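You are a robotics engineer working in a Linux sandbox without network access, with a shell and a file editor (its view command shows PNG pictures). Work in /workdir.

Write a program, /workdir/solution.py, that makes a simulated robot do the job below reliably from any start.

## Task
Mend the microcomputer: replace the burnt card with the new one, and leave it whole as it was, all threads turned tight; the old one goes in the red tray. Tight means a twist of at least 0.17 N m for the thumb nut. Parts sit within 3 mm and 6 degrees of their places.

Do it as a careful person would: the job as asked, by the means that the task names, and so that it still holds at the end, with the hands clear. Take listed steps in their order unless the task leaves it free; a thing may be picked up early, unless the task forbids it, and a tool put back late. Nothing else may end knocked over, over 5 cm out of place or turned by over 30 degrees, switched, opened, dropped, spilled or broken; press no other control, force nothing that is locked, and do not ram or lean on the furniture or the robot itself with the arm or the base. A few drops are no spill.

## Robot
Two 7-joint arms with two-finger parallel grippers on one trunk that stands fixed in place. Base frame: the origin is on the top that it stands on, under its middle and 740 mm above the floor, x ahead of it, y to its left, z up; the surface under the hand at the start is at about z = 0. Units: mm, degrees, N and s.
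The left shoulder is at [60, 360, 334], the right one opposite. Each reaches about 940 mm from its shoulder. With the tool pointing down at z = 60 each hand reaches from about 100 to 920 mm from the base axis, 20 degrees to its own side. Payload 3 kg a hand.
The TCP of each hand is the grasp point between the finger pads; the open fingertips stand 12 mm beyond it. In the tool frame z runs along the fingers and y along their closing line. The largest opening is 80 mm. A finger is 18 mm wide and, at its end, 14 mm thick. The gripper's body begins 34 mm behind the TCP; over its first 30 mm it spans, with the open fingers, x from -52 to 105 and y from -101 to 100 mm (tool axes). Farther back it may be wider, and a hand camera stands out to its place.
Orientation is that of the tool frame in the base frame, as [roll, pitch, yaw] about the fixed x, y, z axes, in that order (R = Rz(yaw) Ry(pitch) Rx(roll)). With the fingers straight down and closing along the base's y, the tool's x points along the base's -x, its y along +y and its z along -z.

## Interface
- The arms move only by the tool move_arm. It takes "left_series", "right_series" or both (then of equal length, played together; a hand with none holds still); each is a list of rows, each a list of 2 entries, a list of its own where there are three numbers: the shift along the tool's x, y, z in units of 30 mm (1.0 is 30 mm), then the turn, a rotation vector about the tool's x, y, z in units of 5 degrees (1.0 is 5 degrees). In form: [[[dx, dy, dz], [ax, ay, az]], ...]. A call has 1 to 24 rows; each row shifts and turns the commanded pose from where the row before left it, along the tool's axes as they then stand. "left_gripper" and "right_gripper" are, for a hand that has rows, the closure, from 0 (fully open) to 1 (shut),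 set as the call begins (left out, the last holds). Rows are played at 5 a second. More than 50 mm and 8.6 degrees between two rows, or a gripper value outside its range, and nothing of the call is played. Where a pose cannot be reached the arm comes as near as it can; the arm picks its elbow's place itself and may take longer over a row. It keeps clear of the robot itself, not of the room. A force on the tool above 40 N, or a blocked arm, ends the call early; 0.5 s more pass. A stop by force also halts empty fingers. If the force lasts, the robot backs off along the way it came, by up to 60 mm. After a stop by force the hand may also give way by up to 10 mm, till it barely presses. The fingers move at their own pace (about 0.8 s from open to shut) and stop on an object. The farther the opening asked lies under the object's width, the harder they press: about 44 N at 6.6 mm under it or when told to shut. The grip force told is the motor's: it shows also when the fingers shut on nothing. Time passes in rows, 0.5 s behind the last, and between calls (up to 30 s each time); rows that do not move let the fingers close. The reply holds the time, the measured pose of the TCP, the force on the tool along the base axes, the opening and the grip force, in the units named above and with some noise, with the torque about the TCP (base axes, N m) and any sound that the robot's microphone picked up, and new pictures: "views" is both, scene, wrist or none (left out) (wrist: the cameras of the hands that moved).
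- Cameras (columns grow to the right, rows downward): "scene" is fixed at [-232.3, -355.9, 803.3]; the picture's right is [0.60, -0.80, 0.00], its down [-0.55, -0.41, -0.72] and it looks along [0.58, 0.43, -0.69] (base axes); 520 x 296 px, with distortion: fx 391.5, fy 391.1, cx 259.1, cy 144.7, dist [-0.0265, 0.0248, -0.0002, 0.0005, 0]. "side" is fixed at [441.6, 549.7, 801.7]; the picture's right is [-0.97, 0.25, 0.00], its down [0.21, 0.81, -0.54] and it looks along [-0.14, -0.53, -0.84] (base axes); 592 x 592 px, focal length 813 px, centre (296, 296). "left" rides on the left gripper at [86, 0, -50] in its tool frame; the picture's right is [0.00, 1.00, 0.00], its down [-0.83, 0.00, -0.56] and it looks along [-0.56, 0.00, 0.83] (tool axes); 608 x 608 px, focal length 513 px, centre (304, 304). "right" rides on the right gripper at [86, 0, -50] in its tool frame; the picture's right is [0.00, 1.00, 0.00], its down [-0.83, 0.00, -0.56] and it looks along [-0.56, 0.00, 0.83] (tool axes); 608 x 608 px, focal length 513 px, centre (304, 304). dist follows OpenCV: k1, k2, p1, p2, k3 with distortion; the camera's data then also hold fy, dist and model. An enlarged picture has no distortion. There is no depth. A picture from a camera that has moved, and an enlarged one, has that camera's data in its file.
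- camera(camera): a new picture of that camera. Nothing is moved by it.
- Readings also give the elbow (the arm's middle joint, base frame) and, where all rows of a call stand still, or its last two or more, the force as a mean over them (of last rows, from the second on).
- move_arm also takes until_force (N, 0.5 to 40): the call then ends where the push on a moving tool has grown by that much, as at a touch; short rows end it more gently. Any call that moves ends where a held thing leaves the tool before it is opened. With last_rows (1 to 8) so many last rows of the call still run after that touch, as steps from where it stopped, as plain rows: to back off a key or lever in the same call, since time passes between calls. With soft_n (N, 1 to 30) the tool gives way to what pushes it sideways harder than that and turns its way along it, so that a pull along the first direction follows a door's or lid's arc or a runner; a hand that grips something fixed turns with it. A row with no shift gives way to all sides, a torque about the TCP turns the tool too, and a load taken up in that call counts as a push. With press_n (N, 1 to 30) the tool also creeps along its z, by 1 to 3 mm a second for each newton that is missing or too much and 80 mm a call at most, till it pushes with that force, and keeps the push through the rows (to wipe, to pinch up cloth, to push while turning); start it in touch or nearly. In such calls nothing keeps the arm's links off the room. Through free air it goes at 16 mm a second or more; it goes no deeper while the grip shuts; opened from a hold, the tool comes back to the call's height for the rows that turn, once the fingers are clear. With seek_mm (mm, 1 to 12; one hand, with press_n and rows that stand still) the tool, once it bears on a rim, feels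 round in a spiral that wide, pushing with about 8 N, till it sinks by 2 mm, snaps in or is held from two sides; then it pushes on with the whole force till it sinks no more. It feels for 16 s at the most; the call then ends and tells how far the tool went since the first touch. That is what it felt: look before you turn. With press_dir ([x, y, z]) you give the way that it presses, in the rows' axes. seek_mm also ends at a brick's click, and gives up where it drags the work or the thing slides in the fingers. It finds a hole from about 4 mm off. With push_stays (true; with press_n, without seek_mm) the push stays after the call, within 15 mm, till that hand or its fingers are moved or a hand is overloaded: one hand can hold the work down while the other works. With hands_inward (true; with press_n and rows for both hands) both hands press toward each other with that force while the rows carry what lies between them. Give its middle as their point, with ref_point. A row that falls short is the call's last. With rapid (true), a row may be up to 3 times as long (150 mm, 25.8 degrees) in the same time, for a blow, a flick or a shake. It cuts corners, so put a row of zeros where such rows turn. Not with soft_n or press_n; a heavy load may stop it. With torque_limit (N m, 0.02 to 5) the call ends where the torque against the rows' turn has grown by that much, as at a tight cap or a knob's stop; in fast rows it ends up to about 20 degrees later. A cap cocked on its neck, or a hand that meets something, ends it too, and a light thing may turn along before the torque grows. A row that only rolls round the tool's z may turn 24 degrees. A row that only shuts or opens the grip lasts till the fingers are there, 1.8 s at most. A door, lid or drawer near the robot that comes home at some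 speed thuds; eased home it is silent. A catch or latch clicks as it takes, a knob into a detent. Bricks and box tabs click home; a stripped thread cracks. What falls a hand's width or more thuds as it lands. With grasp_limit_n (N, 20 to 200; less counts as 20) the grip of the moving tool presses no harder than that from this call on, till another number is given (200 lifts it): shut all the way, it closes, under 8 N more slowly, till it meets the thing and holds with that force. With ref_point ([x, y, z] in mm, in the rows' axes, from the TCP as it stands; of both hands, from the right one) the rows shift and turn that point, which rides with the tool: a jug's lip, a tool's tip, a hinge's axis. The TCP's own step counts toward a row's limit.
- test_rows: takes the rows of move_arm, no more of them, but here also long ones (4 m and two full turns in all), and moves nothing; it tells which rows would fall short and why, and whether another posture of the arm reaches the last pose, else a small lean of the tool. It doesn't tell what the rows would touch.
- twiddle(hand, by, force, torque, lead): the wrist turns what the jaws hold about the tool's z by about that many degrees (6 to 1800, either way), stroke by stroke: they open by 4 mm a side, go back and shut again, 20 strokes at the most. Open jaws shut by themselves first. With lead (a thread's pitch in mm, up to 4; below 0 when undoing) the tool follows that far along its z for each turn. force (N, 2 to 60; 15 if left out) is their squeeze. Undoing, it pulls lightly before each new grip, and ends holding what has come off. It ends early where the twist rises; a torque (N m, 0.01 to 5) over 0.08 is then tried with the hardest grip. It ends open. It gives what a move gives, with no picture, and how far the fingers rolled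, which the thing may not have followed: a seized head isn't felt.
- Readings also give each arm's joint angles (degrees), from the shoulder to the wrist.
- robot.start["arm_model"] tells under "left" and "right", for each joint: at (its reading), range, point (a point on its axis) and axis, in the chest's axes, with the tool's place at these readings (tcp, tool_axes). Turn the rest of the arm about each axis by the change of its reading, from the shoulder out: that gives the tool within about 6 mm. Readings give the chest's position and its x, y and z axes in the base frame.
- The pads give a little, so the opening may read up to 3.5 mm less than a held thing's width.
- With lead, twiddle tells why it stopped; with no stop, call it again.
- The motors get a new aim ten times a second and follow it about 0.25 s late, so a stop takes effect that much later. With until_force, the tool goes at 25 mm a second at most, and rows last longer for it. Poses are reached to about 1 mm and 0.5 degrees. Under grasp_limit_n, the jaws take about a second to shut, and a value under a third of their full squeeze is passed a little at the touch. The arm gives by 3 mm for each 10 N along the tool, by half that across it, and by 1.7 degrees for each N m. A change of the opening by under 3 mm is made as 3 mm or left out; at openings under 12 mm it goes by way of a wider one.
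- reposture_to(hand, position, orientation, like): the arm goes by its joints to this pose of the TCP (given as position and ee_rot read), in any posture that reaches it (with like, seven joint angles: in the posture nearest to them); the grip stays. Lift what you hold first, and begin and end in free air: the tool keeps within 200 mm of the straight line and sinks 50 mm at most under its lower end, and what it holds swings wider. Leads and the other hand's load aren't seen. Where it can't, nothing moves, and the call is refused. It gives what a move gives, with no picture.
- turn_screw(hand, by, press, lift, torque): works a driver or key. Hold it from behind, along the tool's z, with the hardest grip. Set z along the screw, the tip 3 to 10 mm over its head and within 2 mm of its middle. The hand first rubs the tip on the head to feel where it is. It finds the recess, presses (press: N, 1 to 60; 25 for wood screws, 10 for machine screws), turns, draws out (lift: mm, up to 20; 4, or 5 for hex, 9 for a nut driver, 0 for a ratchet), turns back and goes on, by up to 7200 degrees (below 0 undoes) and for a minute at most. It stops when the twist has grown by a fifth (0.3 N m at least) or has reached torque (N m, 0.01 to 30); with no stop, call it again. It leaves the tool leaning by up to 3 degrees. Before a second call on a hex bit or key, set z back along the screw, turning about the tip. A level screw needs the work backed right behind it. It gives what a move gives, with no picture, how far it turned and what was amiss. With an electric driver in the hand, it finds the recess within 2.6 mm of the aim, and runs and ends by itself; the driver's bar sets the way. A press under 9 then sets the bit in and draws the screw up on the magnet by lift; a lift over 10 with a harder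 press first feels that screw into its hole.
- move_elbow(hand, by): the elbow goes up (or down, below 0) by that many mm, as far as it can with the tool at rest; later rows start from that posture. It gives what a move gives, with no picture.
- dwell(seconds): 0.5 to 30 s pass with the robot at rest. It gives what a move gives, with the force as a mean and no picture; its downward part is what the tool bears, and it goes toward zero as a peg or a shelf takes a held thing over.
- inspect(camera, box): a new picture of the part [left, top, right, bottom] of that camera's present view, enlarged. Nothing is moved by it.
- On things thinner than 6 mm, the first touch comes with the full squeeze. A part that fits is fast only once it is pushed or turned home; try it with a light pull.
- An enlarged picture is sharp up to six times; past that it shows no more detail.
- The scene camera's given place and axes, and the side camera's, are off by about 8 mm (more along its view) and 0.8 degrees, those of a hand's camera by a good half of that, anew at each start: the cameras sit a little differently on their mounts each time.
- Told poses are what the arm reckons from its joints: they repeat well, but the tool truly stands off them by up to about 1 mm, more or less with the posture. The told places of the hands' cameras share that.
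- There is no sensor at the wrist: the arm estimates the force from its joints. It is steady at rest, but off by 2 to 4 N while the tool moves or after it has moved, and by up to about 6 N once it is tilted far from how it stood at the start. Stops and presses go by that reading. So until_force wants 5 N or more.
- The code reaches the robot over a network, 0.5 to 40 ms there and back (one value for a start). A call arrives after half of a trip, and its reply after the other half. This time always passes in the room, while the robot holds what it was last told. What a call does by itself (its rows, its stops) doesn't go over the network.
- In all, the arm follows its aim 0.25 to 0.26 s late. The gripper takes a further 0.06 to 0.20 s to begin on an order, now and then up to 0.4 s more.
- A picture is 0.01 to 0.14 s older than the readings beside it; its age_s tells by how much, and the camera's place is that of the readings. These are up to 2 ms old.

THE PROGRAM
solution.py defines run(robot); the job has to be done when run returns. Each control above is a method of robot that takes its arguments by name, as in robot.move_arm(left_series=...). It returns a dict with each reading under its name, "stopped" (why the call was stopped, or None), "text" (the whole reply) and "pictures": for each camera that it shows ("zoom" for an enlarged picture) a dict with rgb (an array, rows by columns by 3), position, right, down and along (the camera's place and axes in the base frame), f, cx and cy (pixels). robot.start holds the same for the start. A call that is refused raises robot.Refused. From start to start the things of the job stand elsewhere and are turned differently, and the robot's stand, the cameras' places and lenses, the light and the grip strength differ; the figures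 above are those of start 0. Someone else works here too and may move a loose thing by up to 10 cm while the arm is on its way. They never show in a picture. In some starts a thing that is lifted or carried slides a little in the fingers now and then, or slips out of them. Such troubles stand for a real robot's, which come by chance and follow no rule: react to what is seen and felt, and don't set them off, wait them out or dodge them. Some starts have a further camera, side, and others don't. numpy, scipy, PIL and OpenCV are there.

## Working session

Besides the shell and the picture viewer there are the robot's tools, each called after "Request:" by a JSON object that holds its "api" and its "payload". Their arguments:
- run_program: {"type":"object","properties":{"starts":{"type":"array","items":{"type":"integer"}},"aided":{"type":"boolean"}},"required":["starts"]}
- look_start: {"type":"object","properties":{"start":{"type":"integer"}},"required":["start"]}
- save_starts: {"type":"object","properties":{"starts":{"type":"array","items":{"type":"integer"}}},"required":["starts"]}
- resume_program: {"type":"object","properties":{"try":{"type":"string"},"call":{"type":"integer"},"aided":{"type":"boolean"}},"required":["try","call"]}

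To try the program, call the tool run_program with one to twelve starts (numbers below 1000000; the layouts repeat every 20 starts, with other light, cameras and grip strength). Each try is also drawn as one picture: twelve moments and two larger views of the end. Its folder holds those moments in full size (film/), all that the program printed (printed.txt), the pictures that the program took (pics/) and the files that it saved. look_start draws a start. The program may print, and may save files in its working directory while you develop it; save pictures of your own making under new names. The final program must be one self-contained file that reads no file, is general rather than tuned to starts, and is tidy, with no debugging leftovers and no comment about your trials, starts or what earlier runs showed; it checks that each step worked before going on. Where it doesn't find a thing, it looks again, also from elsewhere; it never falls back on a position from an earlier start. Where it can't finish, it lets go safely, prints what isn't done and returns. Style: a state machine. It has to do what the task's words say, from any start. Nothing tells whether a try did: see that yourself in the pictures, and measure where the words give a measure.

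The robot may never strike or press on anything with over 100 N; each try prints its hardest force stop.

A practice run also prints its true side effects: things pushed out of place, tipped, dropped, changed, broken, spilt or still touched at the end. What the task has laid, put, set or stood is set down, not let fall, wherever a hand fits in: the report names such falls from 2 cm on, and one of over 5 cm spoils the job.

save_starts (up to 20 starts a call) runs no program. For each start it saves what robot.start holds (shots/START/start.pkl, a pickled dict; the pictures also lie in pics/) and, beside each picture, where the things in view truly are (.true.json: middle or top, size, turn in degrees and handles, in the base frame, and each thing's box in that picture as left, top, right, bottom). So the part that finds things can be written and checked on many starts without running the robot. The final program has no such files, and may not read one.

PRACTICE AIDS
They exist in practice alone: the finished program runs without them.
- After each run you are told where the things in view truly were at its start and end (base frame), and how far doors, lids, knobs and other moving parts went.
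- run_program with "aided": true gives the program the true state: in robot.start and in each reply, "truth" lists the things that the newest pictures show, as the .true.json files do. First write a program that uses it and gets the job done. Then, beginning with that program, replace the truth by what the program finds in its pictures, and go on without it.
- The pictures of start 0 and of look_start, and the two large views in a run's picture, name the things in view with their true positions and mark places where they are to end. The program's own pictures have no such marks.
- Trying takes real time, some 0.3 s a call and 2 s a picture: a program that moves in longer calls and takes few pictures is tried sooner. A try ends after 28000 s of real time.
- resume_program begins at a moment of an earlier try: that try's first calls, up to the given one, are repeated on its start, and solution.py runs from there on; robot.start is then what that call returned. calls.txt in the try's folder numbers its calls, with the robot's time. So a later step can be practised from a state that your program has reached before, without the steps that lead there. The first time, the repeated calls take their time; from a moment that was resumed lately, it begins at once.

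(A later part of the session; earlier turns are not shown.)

View /tmp/m.png

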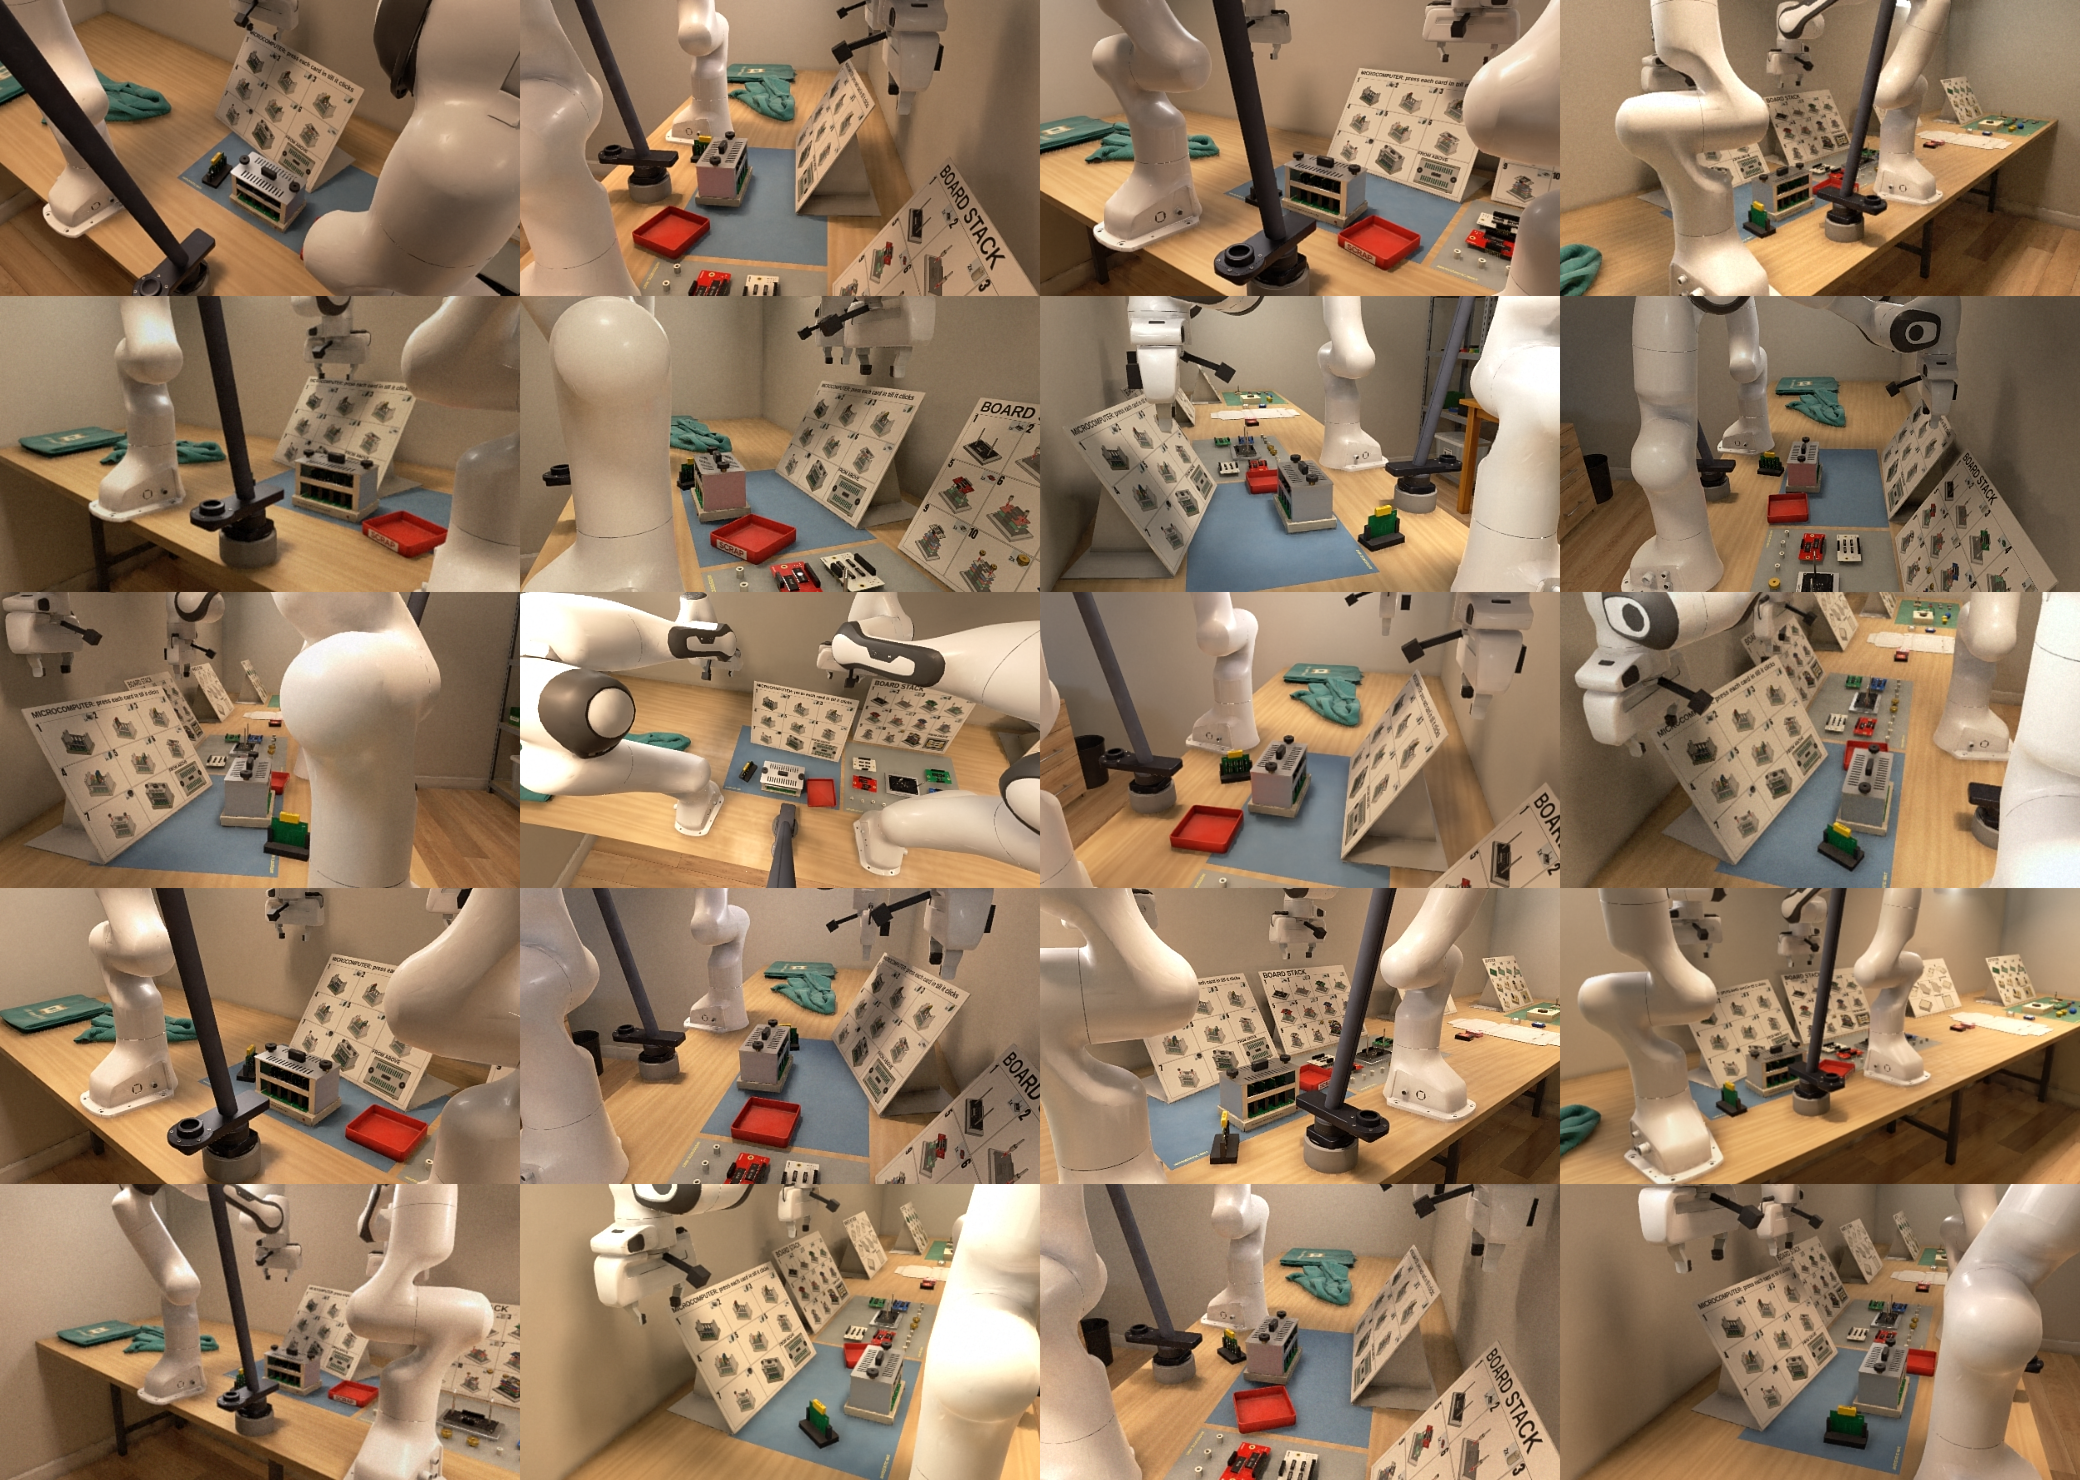

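```bash
cd /workdir; python3 -c "
import cv2,numpy as np
ims=[cv2.resize(cv2.imread(f'shots/{s}/pics/000_side.png'),(400,400)) for s in range(20)]
cv2.imwrite('/tmp/m.png',np.vstack([np.hstack(ims[i*5:i*5+5]) for i in range(4)]))
"
python3 - <<'E'
import json,pickle
for s in range(20):
    d=pickle.load(open(f'/workdir/shots/{s}/start.pkl','rb'))
    print(s,d['pictures']['side']['position'],d['pictures']['side']['f'],d['pictures']['left']['f'],d['pictures']['right']['f'],[k for k in d['pictures']['left']])
    for c in ['side','scene']:
        t=json.load(open(f'/workdir/shots/{s}/pics/000_{c}.true.json'))
        for x in t['things']:
            if x['name'] in('card cage','red tray') and 'centre' in x and s in (4,5,6): print('   ',x)
E
```

```text
0 [441.6 549.7 801.7] 813.3 513.1 513.1 ['position', 'right', 'down', 'along', 'f', 'cx', 'cy', 'age_s', 'rgb']
1 [ -90.5   85.5 1072. ] 783.1 513.1 513.1 ['position', 'right', 'down', 'along', 'f', 'cx', 'cy', 'age_s', 'rgb']
2 [-645.2 -625.9 1271.2] 813.3 513.1 513.1 ['position', 'right', 'down', 'along', 'f', 'cx', 'cy', 'age_s', 'rgb']
3 [-32.7 -75.9 973. ] 532.6 513.1 513.1 ['position', 'right', 'down', 'along', 'f', 'cx', 'cy', 'age_s', 'rgb']
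4 [-710.7 -591.7 1298.4] 813.3 513.1 513.1 ['position', 'right', 'down', 'along', 'f', 'cx', 'cy', 'age_s', 'rgb']
    {'name': 'card cage', 'centre': [280.0, -10.0, 58.0], 'size': [164.0, 108.0, 116.0], 'yaw': -90.0, 'tilt': 0, 'foot_top_z': [0.0, 117.0], 'box': [334, 306, 428, 392]}
    {'name': 'red tray', 'centre': [230.0, -189.0, 13.0], 'size': [115.0, 115.0, 26.0], 'yaw': -110.0, 'tilt': 0, 'foot_top_z': [0.0, 26.0], 'box': [401, 390, 465, 448]}
    {'name': 'card cage', 'centre': [280.0, -10.0, 58.0], 'size': [164.0, 108.0, 116.0], 'yaw': -90.0, 'tilt': 0, 'foot_top_z': [0.0, 117.0], 'box': [292, 166, 379, 227]}
    {'name': 'red tray', 'centre': [230.0, -189.0, 13.0], 'size': [115.0, 115.0, 26.0], 'yaw': -110.0, 'tilt': 0, 'foot_top_z': [0.0, 26.0], 'box': [362, 215, 448, 263]}
5 [299.5 488.5 805.3] 813.3 513.1 513.1 ['position', 'right', 'down', 'along', 'f', 'cx', 'cy', 'age_s', 'rgb']
    {'name': 'red tray', 'centre': [259.0, -207.0, 13.0], 'size': [115.0, 115.0, 26.0], 'yaw': -56.0, 'tilt': 0, 'foot_top_z': [0.0, 26.0], 'box': [386, 172, 507, 270]}
    {'name': 'red tray', 'centre': [259.0, -207.0, 13.0], 'size': [115.0, 115.0, 26.0], 'yaw': -56.0, 'tilt': 0, 'foot_top_z': [0.0, 26.0], 'box': [190, 218, 276, 269]}
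6 [-14.1 915.5 899.7] 806.7 513.1 513.1 ['position', 'right', 'down', 'along', 'f', 'cx', 'cy', 'age_s', 'rgb']
    {'name': 'card cage', 'centre': [280.0, -10.0, 58.0], 'size': [164.0, 108.0, 116.0], 'yaw': -90.0, 'tilt': 0, 'foot_top_z': [0.0, 117.0], 'box': [239, 312, 331, 424]}
    {'name': 'red tray', 'centre': [324.0, -213.0, 13.0], 'size': [115.0, 115.0, 26.0], 'yaw': -89.0, 'tilt': 0, 'foot_top_z': [0.0, 26.0], 'box': [257, 276, 333, 322]}
    {'name': 'card cage', 'centre': [280.0, -10.0, 58.0], 'size': [164.0, 108.0, 116.0], 'yaw': -90.0, 'tilt': 0, 'foot_top_z': [0.0, 117.0], 'box': [233, 170, 297, 237]}
    {'name': 'red tray', 'centre': [324.0, -213.0, 13.0], 'size': [115.0, 115.0, 26.0], 'yaw': -89.0, 'tilt': 0, 'foot_top_z': [0.0, 26.0], 'box': [206, 173, 237, 198]}
7 [-173.5 -412.3  782.1] 607.9 513.1 513.1 ['position', 'right', 'down', 'along', 'f', 'cx', 'cy', 'age_s', 'rgb']
8 [ 12.  385.3 921. ] 673.0 513.1 513.1 ['position', 'right', 'down', 'along', 'f', 'cx', 'cy', 'age_s', 'rgb']
9 [ 72.8 710.  752.7] 751.2 513.1 513.1 ['position', 'right', 'down', 'along', 'f', 'cx', 'cy', 'age_s', 'rgb']
10 [-110.8 -206.7 1316.4] 813.3 513.1 513.1 ['position', 'right', 'down', 'along', 'f', 'cx', 'cy', 'age_s', 'rgb']
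11 [ 417.1 -732.6  618.4] 769.2 513.1 513.1 ['position', 'right', 'down', 'along', 'f', 'cx', 'cy', 'age_s', 'rgb']
12 [-346.9 -281.5 1173.2] 813.3 513.1 513.1 ['position', 'right', 'down', 'along', 'f', 'cx', 'cy', 'age_s', 'rgb']
13 [132.4 -34.1 982.1] 728.3 513.1 513.1 ['position', 'right', 'down', 'along', 'f', 'cx', 'cy', 'age_s', 'rgb']
14 [-584.9  426.1  984.2] 813.3 513.1 513.1 ['position', 'right', 'down', 'along', 'f', 'cx', 'cy', 'age_s', 'rgb']
15 [-213.5  280.3  871.7] 559.7 513.1 513.1 ['position', 'right', 'down', 'along', 'f', 'cx', 'cy', 'age_s', 'rgb']
16 [-379.9 -524.7 1010.2] 813.3 513.1 513.1 ['position', 'right', 'down', 'along', 'f', 'cx', 'cy', 'age_s', 'rgb']
17 [ 436.9 -595.9  725.7] 731.1 513.1 513.1 ['position', 'right', 'down', 'along', 'f', 'cx', 'cy', 'age_s', 'rgb']
18 [-143.7 -375.5  880.7] 722.4 513.1 513.1 ['position', 'right', 'down', 'along', 'f', 'cx', 'cy', 'age_s', 'rgb']
19 [-204.9 -406.   731.2] 653.6 513.1 513.1 ['position', 'right', 'down', 'along', 'f', 'cx', 'cy', 'age_s', 'rgb']
```

View /tmp/m.png

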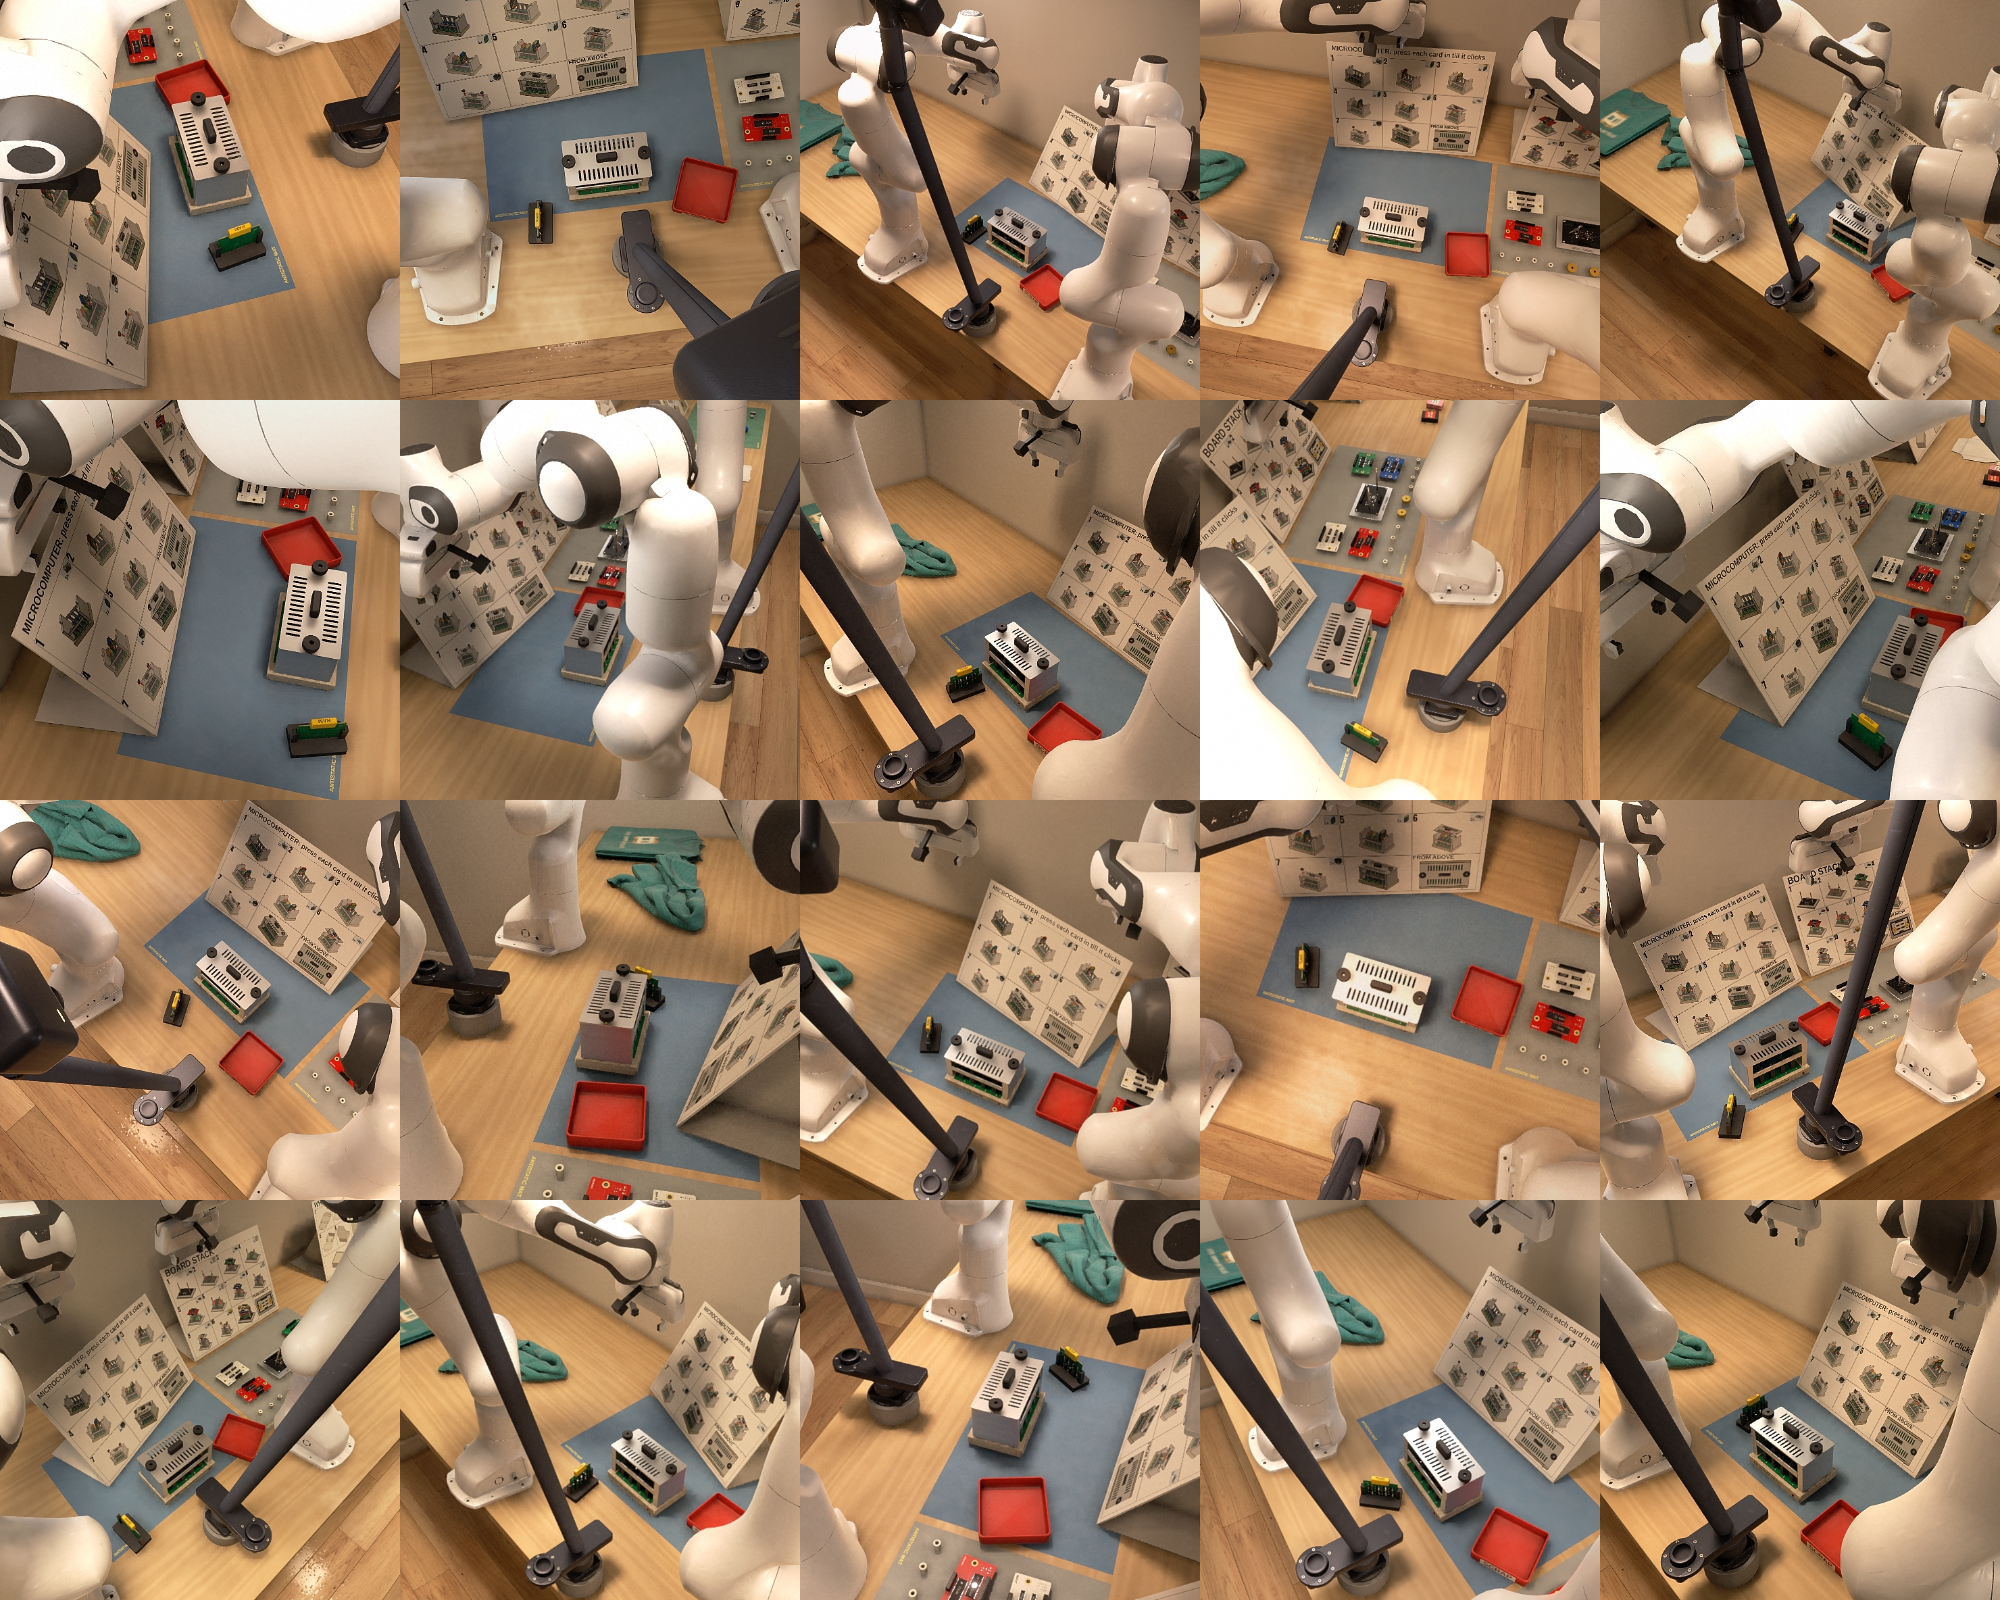

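```bash
mkdir -p /workdir/dev; cd /workdir/dev; cat > base.py <<'E'
import pickle
import numpy as np
import cv2
from scipy.spatial.transform import Rotation as Rot

def down(yaw=0.0, tilt=0.0):
    return (Rot.from_euler('z', yaw, degrees=True) * Rot.from_euler('xyz', [180, 0, 180], degrees=True) * Rot.from_euler('y', tilt, degrees=True)).as_matrix()

class Arm:
    def __init__(s, robot, hand):
        s.robot, s.hand = robot, hand
        s.take(robot.start)
        s.cp, s.cR = s.p.copy(), s.R.copy()
    def take(s, r):
        h = s.hand
        s.r = r
        s.p = np.array(r[h + '_position'], float)
        s.R = Rot.from_euler('xyz', r[h + '_ee_rot'], degrees=True).as_matrix()
        s.F = np.array(r[h + '_wrist_force'], float)
        s.w = r[h + '_width']
        return r
    def rows(s, p, R, step=40, turn=8):
        p0, R0 = s.p, s.R
        rv = Rot.from_matrix(R0.T @ R).as_rotvec()
        n = int(max(1, np.ceil(np.linalg.norm(p - p0) / step), np.ceil(np.degrees(np.linalg.norm(rv)) / turn)))
        out = []
        for i in range(n):
            Ri = R0 @ Rot.from_rotvec(rv * i / n).as_matrix()
            out.append([(Ri.T @ (p - p0) / n / 30).tolist(), (np.degrees(rv) / n / 5).tolist()])
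        return out
    def play(s, rows, grip=None, log=True, **kw):
        for i in range(0, len(rows), 24):
            a = {s.hand + '_series': rows[i:i + 24]}
            if grip is not None:
                a[s.hand + '_gripper'] = grip
            s.take(s.robot.move_arm(**a, **kw))
            if log: s.log()
            if s.r['stopped']:
                break
        return s.r
    def log(s, tag=''):
        r, h = s.r, s.hand
        print(tag, 't', r['t'], h, s.p, r[h + '_ee_rot'], 'F', s.F, 'T', r[h + '_ft_torque'], 'w', s.w, 'g', r[h + '_grasp_force'], 'q', r[h + '_joint angles'], 'STOP ' + str(r['stopped']) if r['stopped'] else '')
    def go(s, p, R=None, step=40, turn=8, **kw):
        p = np.array(p, float)
        print('  aim', p)
        return s.play(s.rows(p, s.R if R is None else R, step, turn), **kw)
    def still(s, n=2, **kw):
        return s.play([[[0, 0, 0], [0, 0, 0]]] * n, **kw)
    def pic(s, name=None):
        r = s.robot.camera(camera=s.hand)
        return r['pictures'][s.hand]
    def zoom(s, box):
        return s.robot.inspect(camera=s.hand, box=box)['pictures']['zoom']
E
cat > e1.py <<'E'
def run(robot):
    L = Arm(robot, 'left')
    L.go(L.p + [0, 0, 90])
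    L.go([330, 60, 380], down(0))
    print(L.r['text'])
    L.pic()
    L.go([300, 90, 260], down(-13, -25))
    L.pic()
    L.zoom([0, 0, 304, 304]); L.zoom([304, 0, 608, 304]); L.zoom([0, 304, 304, 608]); L.zoom([304, 304, 608, 608])
    L.go([230, -10, 250], down(0))
    p = L.pic()
    L.go([280, -10, 170], down(0))
    L.pic()
    L.go([280, 155, 170], down(0))
    L.go([276, 155, 120], down(0))
    L.pic()
    L.go([276, 155, 200], down(0))
    L.go([276, 185, 200], down(-90))
    L.pic()
    z = L.zoom([200, 100, 400, 300])
    print({k: v for k, v in z.items() if k != 'rgb'}, z['rgb'].shape)
    L.go([276, 125, 200], down(90))
    L.pic()
    L.go([276, 125, 300], down(0, 34))
    L.go([260, 0, 260], down(0, 34))
    L.pic()
E
cat base.py e1.py > ../solution.py
```

```text
(no output)
```

Request:
{"api": "run_program", "payload": {"starts": [0], "aided": true}}

```text
start 0: the program ran to its end; ended at 22 s after 25 calls; force stops 0; side effects: none; picture: runs/002_start0/film.png
truly, at the start (base frame, mm): cage lid middle [280.0, -10.0, 115.0], turned -90.0 degrees; processor card middle [280.0, 32.0, 66.0], turned -90.0 degrees; new card middle [276.0, 155.0, 41.0], turned -83.0 degrees; program card middle [280.0, -24.0, 66.0], turned -90.0 degrees; serial card middle [280.0, -52.0, 66.0], turned -90.0 degrees; thumb nut middle [280.0, 62.0, 114.0], turned -90.0 degrees; thumb nut middle [280.0, -82.0, 114.0], turned -90.0 degrees; burnt card middle [280.0, 4.0, 66.0], turned -90.0 degrees; red tray top [260.0, -205.0, 4.0], turned 100.0 degrees; leaflet middle [511.0, 106.0, 133.0], turned -103.0 degrees; leaflet middle [640.0, -520.0, 133.0], turned -90.0 degrees; red rig board middle [333.0, -360.0, 11.0], turned -93.0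 degrees; rig base middle [355.0, -520.0, 48.0], turned -90.0 degrees; card stand middle [276.0, 155.0, 22.0], turned -83.0 degrees; nylon spacer middle [261.0, -393.0, 8.0], turned -90.0 degrees; nylon spacer middle [257.0, -350.0, 8.0], turned -90.0 degrees
truly, at the end (base frame, mm): cage lid middle [280.0, -10.0, 115.0], turned -90.0 degrees; processor card middle [280.0, 32.0, 66.0], turned -90.0 degrees; new card middle [276.0, 155.0, 41.0], turned -83.0 degrees; program card middle [280.0, -24.0, 66.0], turned -90.0 degrees; serial card middle [280.0, -52.0, 66.0], turned -90.0 degrees; thumb nut middle [280.0, 62.0, 114.0], turned -90.0 degrees; thumb nut middle [280.0, -82.0, 114.0], turned -90.0 degrees; burnt card middle [280.0, 4.0, 66.0], turned -90.0 degrees; red tray top [260.0, -205.0, 4.0], turned 100.0 degrees; card stand middle [276.0, 155.0, 22.0], turned -83.0 degrees; card cage middle [280.0, -10.0, 58.0], turned -90.0 degrees; leaflet middle [511.0, 106.0, 133.0], turned -103.0 degrees; leaflet middle [640.0, -520.0, 133.0], turned -90.0 degrees; red rig board middle [333.0, -360.0, 11.0], turned -93.0 degrees; rig base middle [355.0, -520.0, 48.0], turned -90.0 degrees; red tray middle [260.0, -205.0, 13.0], turned -80.0 degrees
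, 647.1]
right_position: [543.1, -358.7, 312.8]
right_ee_rot: [180.0, 0.0, 180.0]
right_wrist_force: [-0.3, 0.4, 0.1]
right_ft_torque: [-0.04, -0.04, 0.0]
right_width: 79.9
right_grasp_force: 0.0
right_joint angles: [0.4, -9.7, -0.2, 132.6, 0.0, 57.1, 0.2]
right_elbow: [88.1, -359.9, 659.1]
left joints allow a turn about the tool's z of: [310.0, -110.0]
chest position: [-0.1, 0.0, 333.8]
chest axes: [[1.0, 0.0, 0.0], [0.0, 1.0, 0.0], [0.0, 0.0, 1.0]]
  aim [300.  90. 260.]
 t 4.8 left [299.9  89.6 260.6] [-179.7, 25.1, 167.0] F [-0.3 -0.8  1.8] T [0.04, -0.03, 0.09] w 79.9 g 0.0 q [27.5, -40.4, 31.3, 171.4, 7.5, 25.5, 36.4] 
  aim [230. -10. 250.]
 t 6.2 left [229.6 -10.4 249.9] [179.6, 0.0, -180.0] F [2.8 0.3 0. ] T [0.04, 0.28, 0.06] w 79.9 g 0.0 q [29.0, -21.4, 37.0, 150.1, 16.7, 48.9, 52.8] 
  aim [280. -10. 170.]
 t 7.4 left [280.1  -9.2 169.6] [180.0, -0.3, -179.9] F [-0.1  0.4  1.1] T [-0.12, 0.03, 0.05] w 79.9 g 0.1 q [21.2, -4.1, 38.6, 150.3, 5.2, 33.3, 55.4] 
  aim [280. 155. 170.]
 t 8.9 left [279.9 154.9 169.8] [-179.4, 0.2, 180.0] F [ 1.1  1.5 -1.1] T [-0.13, 0.05, -0.03] w 79.9 g 0.0 q [24.8, -28.0, 23.9, 173.0, 20.4, 34.0, 29.2] 
  aim [276. 155. 120.]
 t 9.8 left [276.2 154.6 119.6] [179.6, -0.2, -180.0] F [-0.9  1.7  1.8] T [-0.12, -0.09, 0.01] w 79.9 g 0.1 q [22.3, -15.0, 27.4, 173.6, 18.8, 21.3, 31.3] 
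  aim [276. 155. 200.]
 t 11.1 left [275.8 154.7 200.2] [179.8, 0.1, 179.9] F [ 2.2  1.8 -2.6] T [-0.15, 0.26, 0.0] w 79.9 g 0.0 q [25.2, -35.1, 23.4, 171.7, 19.2, 42.8, 30.2] 
  aim [276. 185. 200.]
 t 14.0 left [275.9 185.7 200.7] [-179.9, 0.1, 89.9] F [ 0.8  1.4 -2. ] T [-0.09, 0.02, 0.14] w 79.9 g 0.2 q [8.4, -45.5, 39.7, 173.7, 36.4, 50.6, -76.5] 
{'position': array([275.5, 272.8, 250.5]), 'right': array([ 1.    , -0.0018, -0.001 ]), 'down': array([-0.001 , -0.8265,  0.5629]), 'along': array([-0.0018, -0.5628, -0.8265]), 'f': 1559.9, 'cx': 316.2, 'cy': 620.2, 'age_s': 0.045} (608, 608, 3)
  aim [276. 125. 200.]
 t 19.2 left [275.9 124.6 199.8] [-179.9, -0.1, -89.9] F [ 0.8  1.  -0.2] T [-0.14, 0.16, 0.05] w 79.9 g 0.0 q [68.6, -30.3, -25.3, 168.3, -19.1, 41.0, -208.9] 
  aim [276. 125. 300.]
 t 21.0 left [275.3 123.2 241.1] [173.1, -13.2, -124.2] F [ 2.   1.1 -1.4] T [-0.13, 0.29, -0.03] w 79.9 g 0.0 q [117.2, -98.7, -72.3, 156.2, -64.4, 97.0, -208.8] 
  aim [260.   0. 260.]
 t 21.7 left [274.3 121.3 241.9] [173.1, -13.1, -124.7] F [ 1.7  1.5 -1.7] T [-0.1, 0.27, 0.02] w 79.9 g 0.0 q [117.8, -98.4, -72.1, 156.0, -64.2, 96.9, -208.8]
```

```bash
cd /workdir/runs/002_start0; ls . pics; head -20 printed.txt; cat calls.txt | cut -c1-200
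```

```text
.:
calls.txt
film
film.png
pics
printed.txt
solution.py

pics:
000_left.json
000_left.png
000_right.json
000_right.png
000_scene.json
000_scene.png
000_side.json
000_side.png
003_left.json
003_left.png
005_left.json
005_left.png
006_zoom.json
006_zoom.png
007_zoom.json
007_zoom.png
008_zoom.json
008_zoom.png
009_zoom.json
009_zoom.png
012_left.json
012_left.png
014_left.json
014_left.png
017_left.json
017_left.png
021_left.json
021_left.png
022_zoom.json
022_zoom.png
025_left.json
025_left.png
028_left.json
028_left.png
  aim [567.8 220.2 380. ]
 t 1.2 left [566.9 220.4 379.9] [180.0, 0.0, 180.0] F [-1.1  1.7 -2. ] T [-0.1, -0.06, -0.04] w 79.9 g 0.0 q [10.1, -5.6, 5.1, 117.9, 0.5, 67.7, 15.0] 
  aim [330.  60. 380.]
 t 3.3 left [330.4  59.5 379.8] [179.9, 0.2, -180.0] F [2.1 3.  0. ] T [-0.24, 0.26, 0.03] w 79.9 g 0.1 q [23.3, -29.4, 21.7, 138.7, 10.9, 69.2, 38.5] 
t: 3.3
left_position: [330.4, 59.5, 379.8]
left_ee_rot: [179.9, 0.2, -180.0]
left_wrist_force: [2.1, 3.0, 0.0]
left_ft_torque: [-0.24, 0.26, 0.03]
left_width: 79.9
left_grasp_force: 0.1
left_joint angles: [23.3, -29.4, 21.7, 138.7, 10.9, 69.2, 38.5]
left_elbow: [-32.7, 366.9, 647.1]
right_position: [543.1, -358.7, 312.8]
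right_ee_rot: [180.0, 0.0, 180.0]
right_wrist_force: [-0.3, 0.4, 0.1]
right_ft_torque: [-0.04, -0.04, 0.0]
right_width: 79.9
right_grasp_force: 0.0
right_joint angles: [0.4, -9.7, -0.2, 132.6, 0.0, 57.1, 0.2]
1 1.2 s move_arm
2 3.3 s move_arm
3 3.3 s camera
4 4.8 s move_arm
5 4.8 s camera
6 4.8 s inspect
7 4.8 s inspect
8 4.9 s inspect
9 4.9 s inspect
10 6.2 s move_arm
11 6.2 s camera
12 7.4 s move_arm
13 7.4 s camera
14 8.9 s move_arm
15 9.8 s move_arm
16 9.8 s camera
17 11.1 s move_arm
18 14.0 s move_arm
19 14.0 s camera
20 14.0 s inspect
21 19.2 s move_arm
22 19.3 s camera
23 21.0 s move_arm
24 21.7 s move_arm
25 21.7 s camera
```

View /workdir/runs/002_start0/film.png

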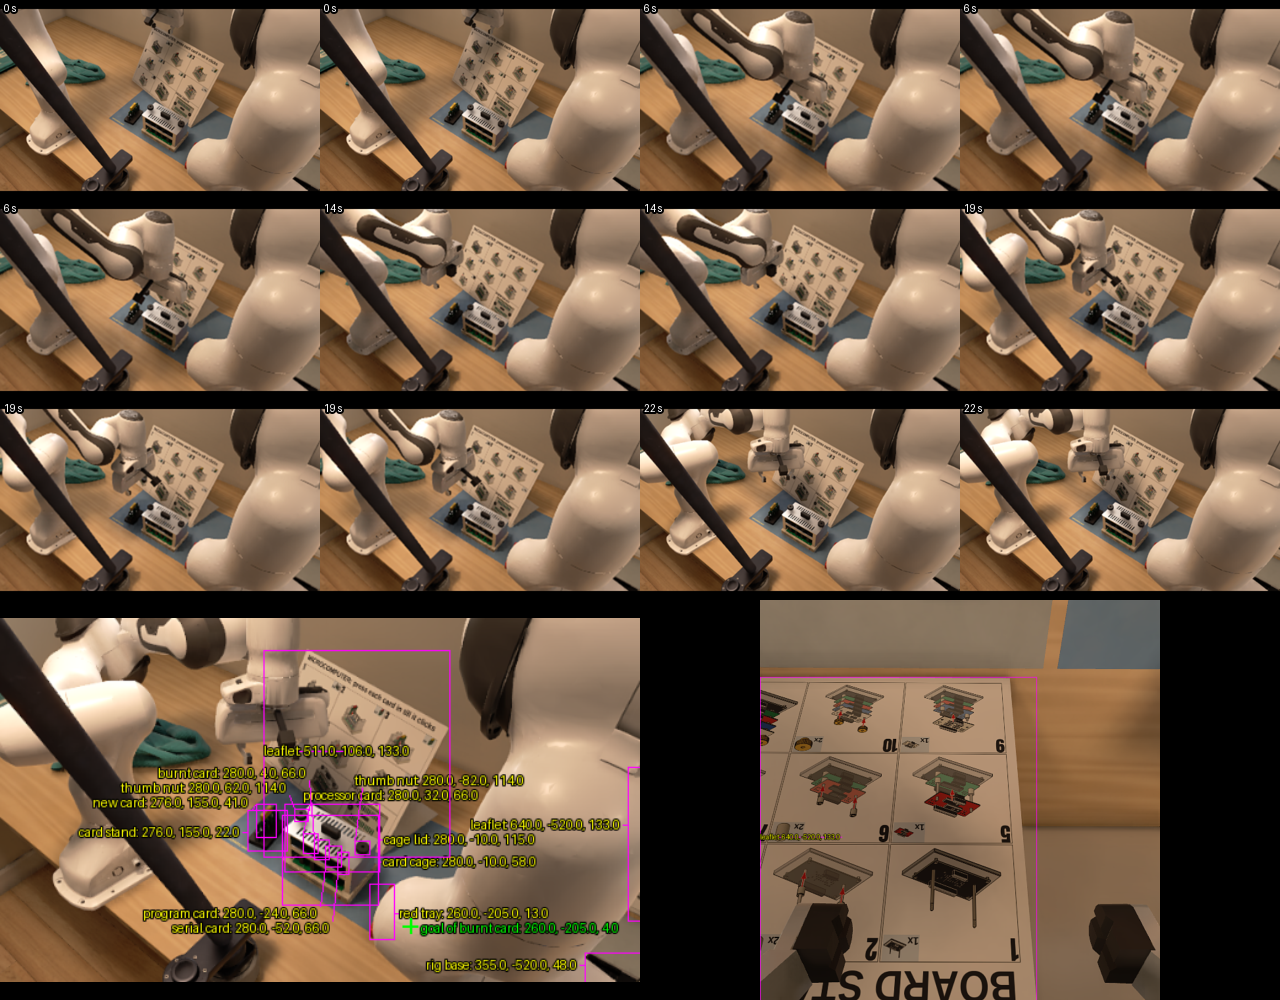

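```bash
cd /workdir/dev; cat > mont.py <<'E'
import sys,cv2,numpy as np,glob
def mont(files,out,cols=3,size=None,rot=False):
    ims=[]
    for f in files:
        im=cv2.imread(f) if isinstance(f,str) else f
        if rot: im=im[::-1,::-1].copy()
        if size: im=cv2.resize(im,(size,size),interpolation=cv2.INTER_AREA)
        if isinstance(f,str): cv2.putText(im,f.split('/')[-1][:-4],(4,16),0,0.55,(0,255,255),1)
        ims.append(im)
    h=max(i.shape[0] for i in ims);w=max(i.shape[1] for i in ims)
    rows=(len(ims)+cols-1)//cols
    M=np.zeros((rows*h,cols*w,3),np.uint8)
    for k,i in enumerate(ims): M[k//cols*h:k//cols*h+i.shape[0],k%cols*w:k%cols*w+i.shape[1]]=i
    cv2.imwrite(out,M)
if __name__=='__main__':
    a=sys.argv[1:];cols=3;size=None;rot=False;out='/tmp/m.png'
    while a[0][0]=='-':
        k=a.pop(0)
        if k=='-c':cols=int(a.pop(0))
        if k=='-s':size=int(a.pop(0))
        if k=='-o':out=a.pop(0)
        if k=='-r':rot=True
    mont(a,out,cols,size,rot)
E
cd ../runs/002_start0/pics; python3 /workdir/dev/mont.py -r -c 2 -o /tmp/m1.png 009_zoom.png 008_zoom.png 007_zoom.png 006_zoom.png; python3 /workdir/dev/mont.py -r 003_left.png 012_left.png 014_left.png 017_left.png 022_zoom.png 025_left.png
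```

```text
(no output)
```

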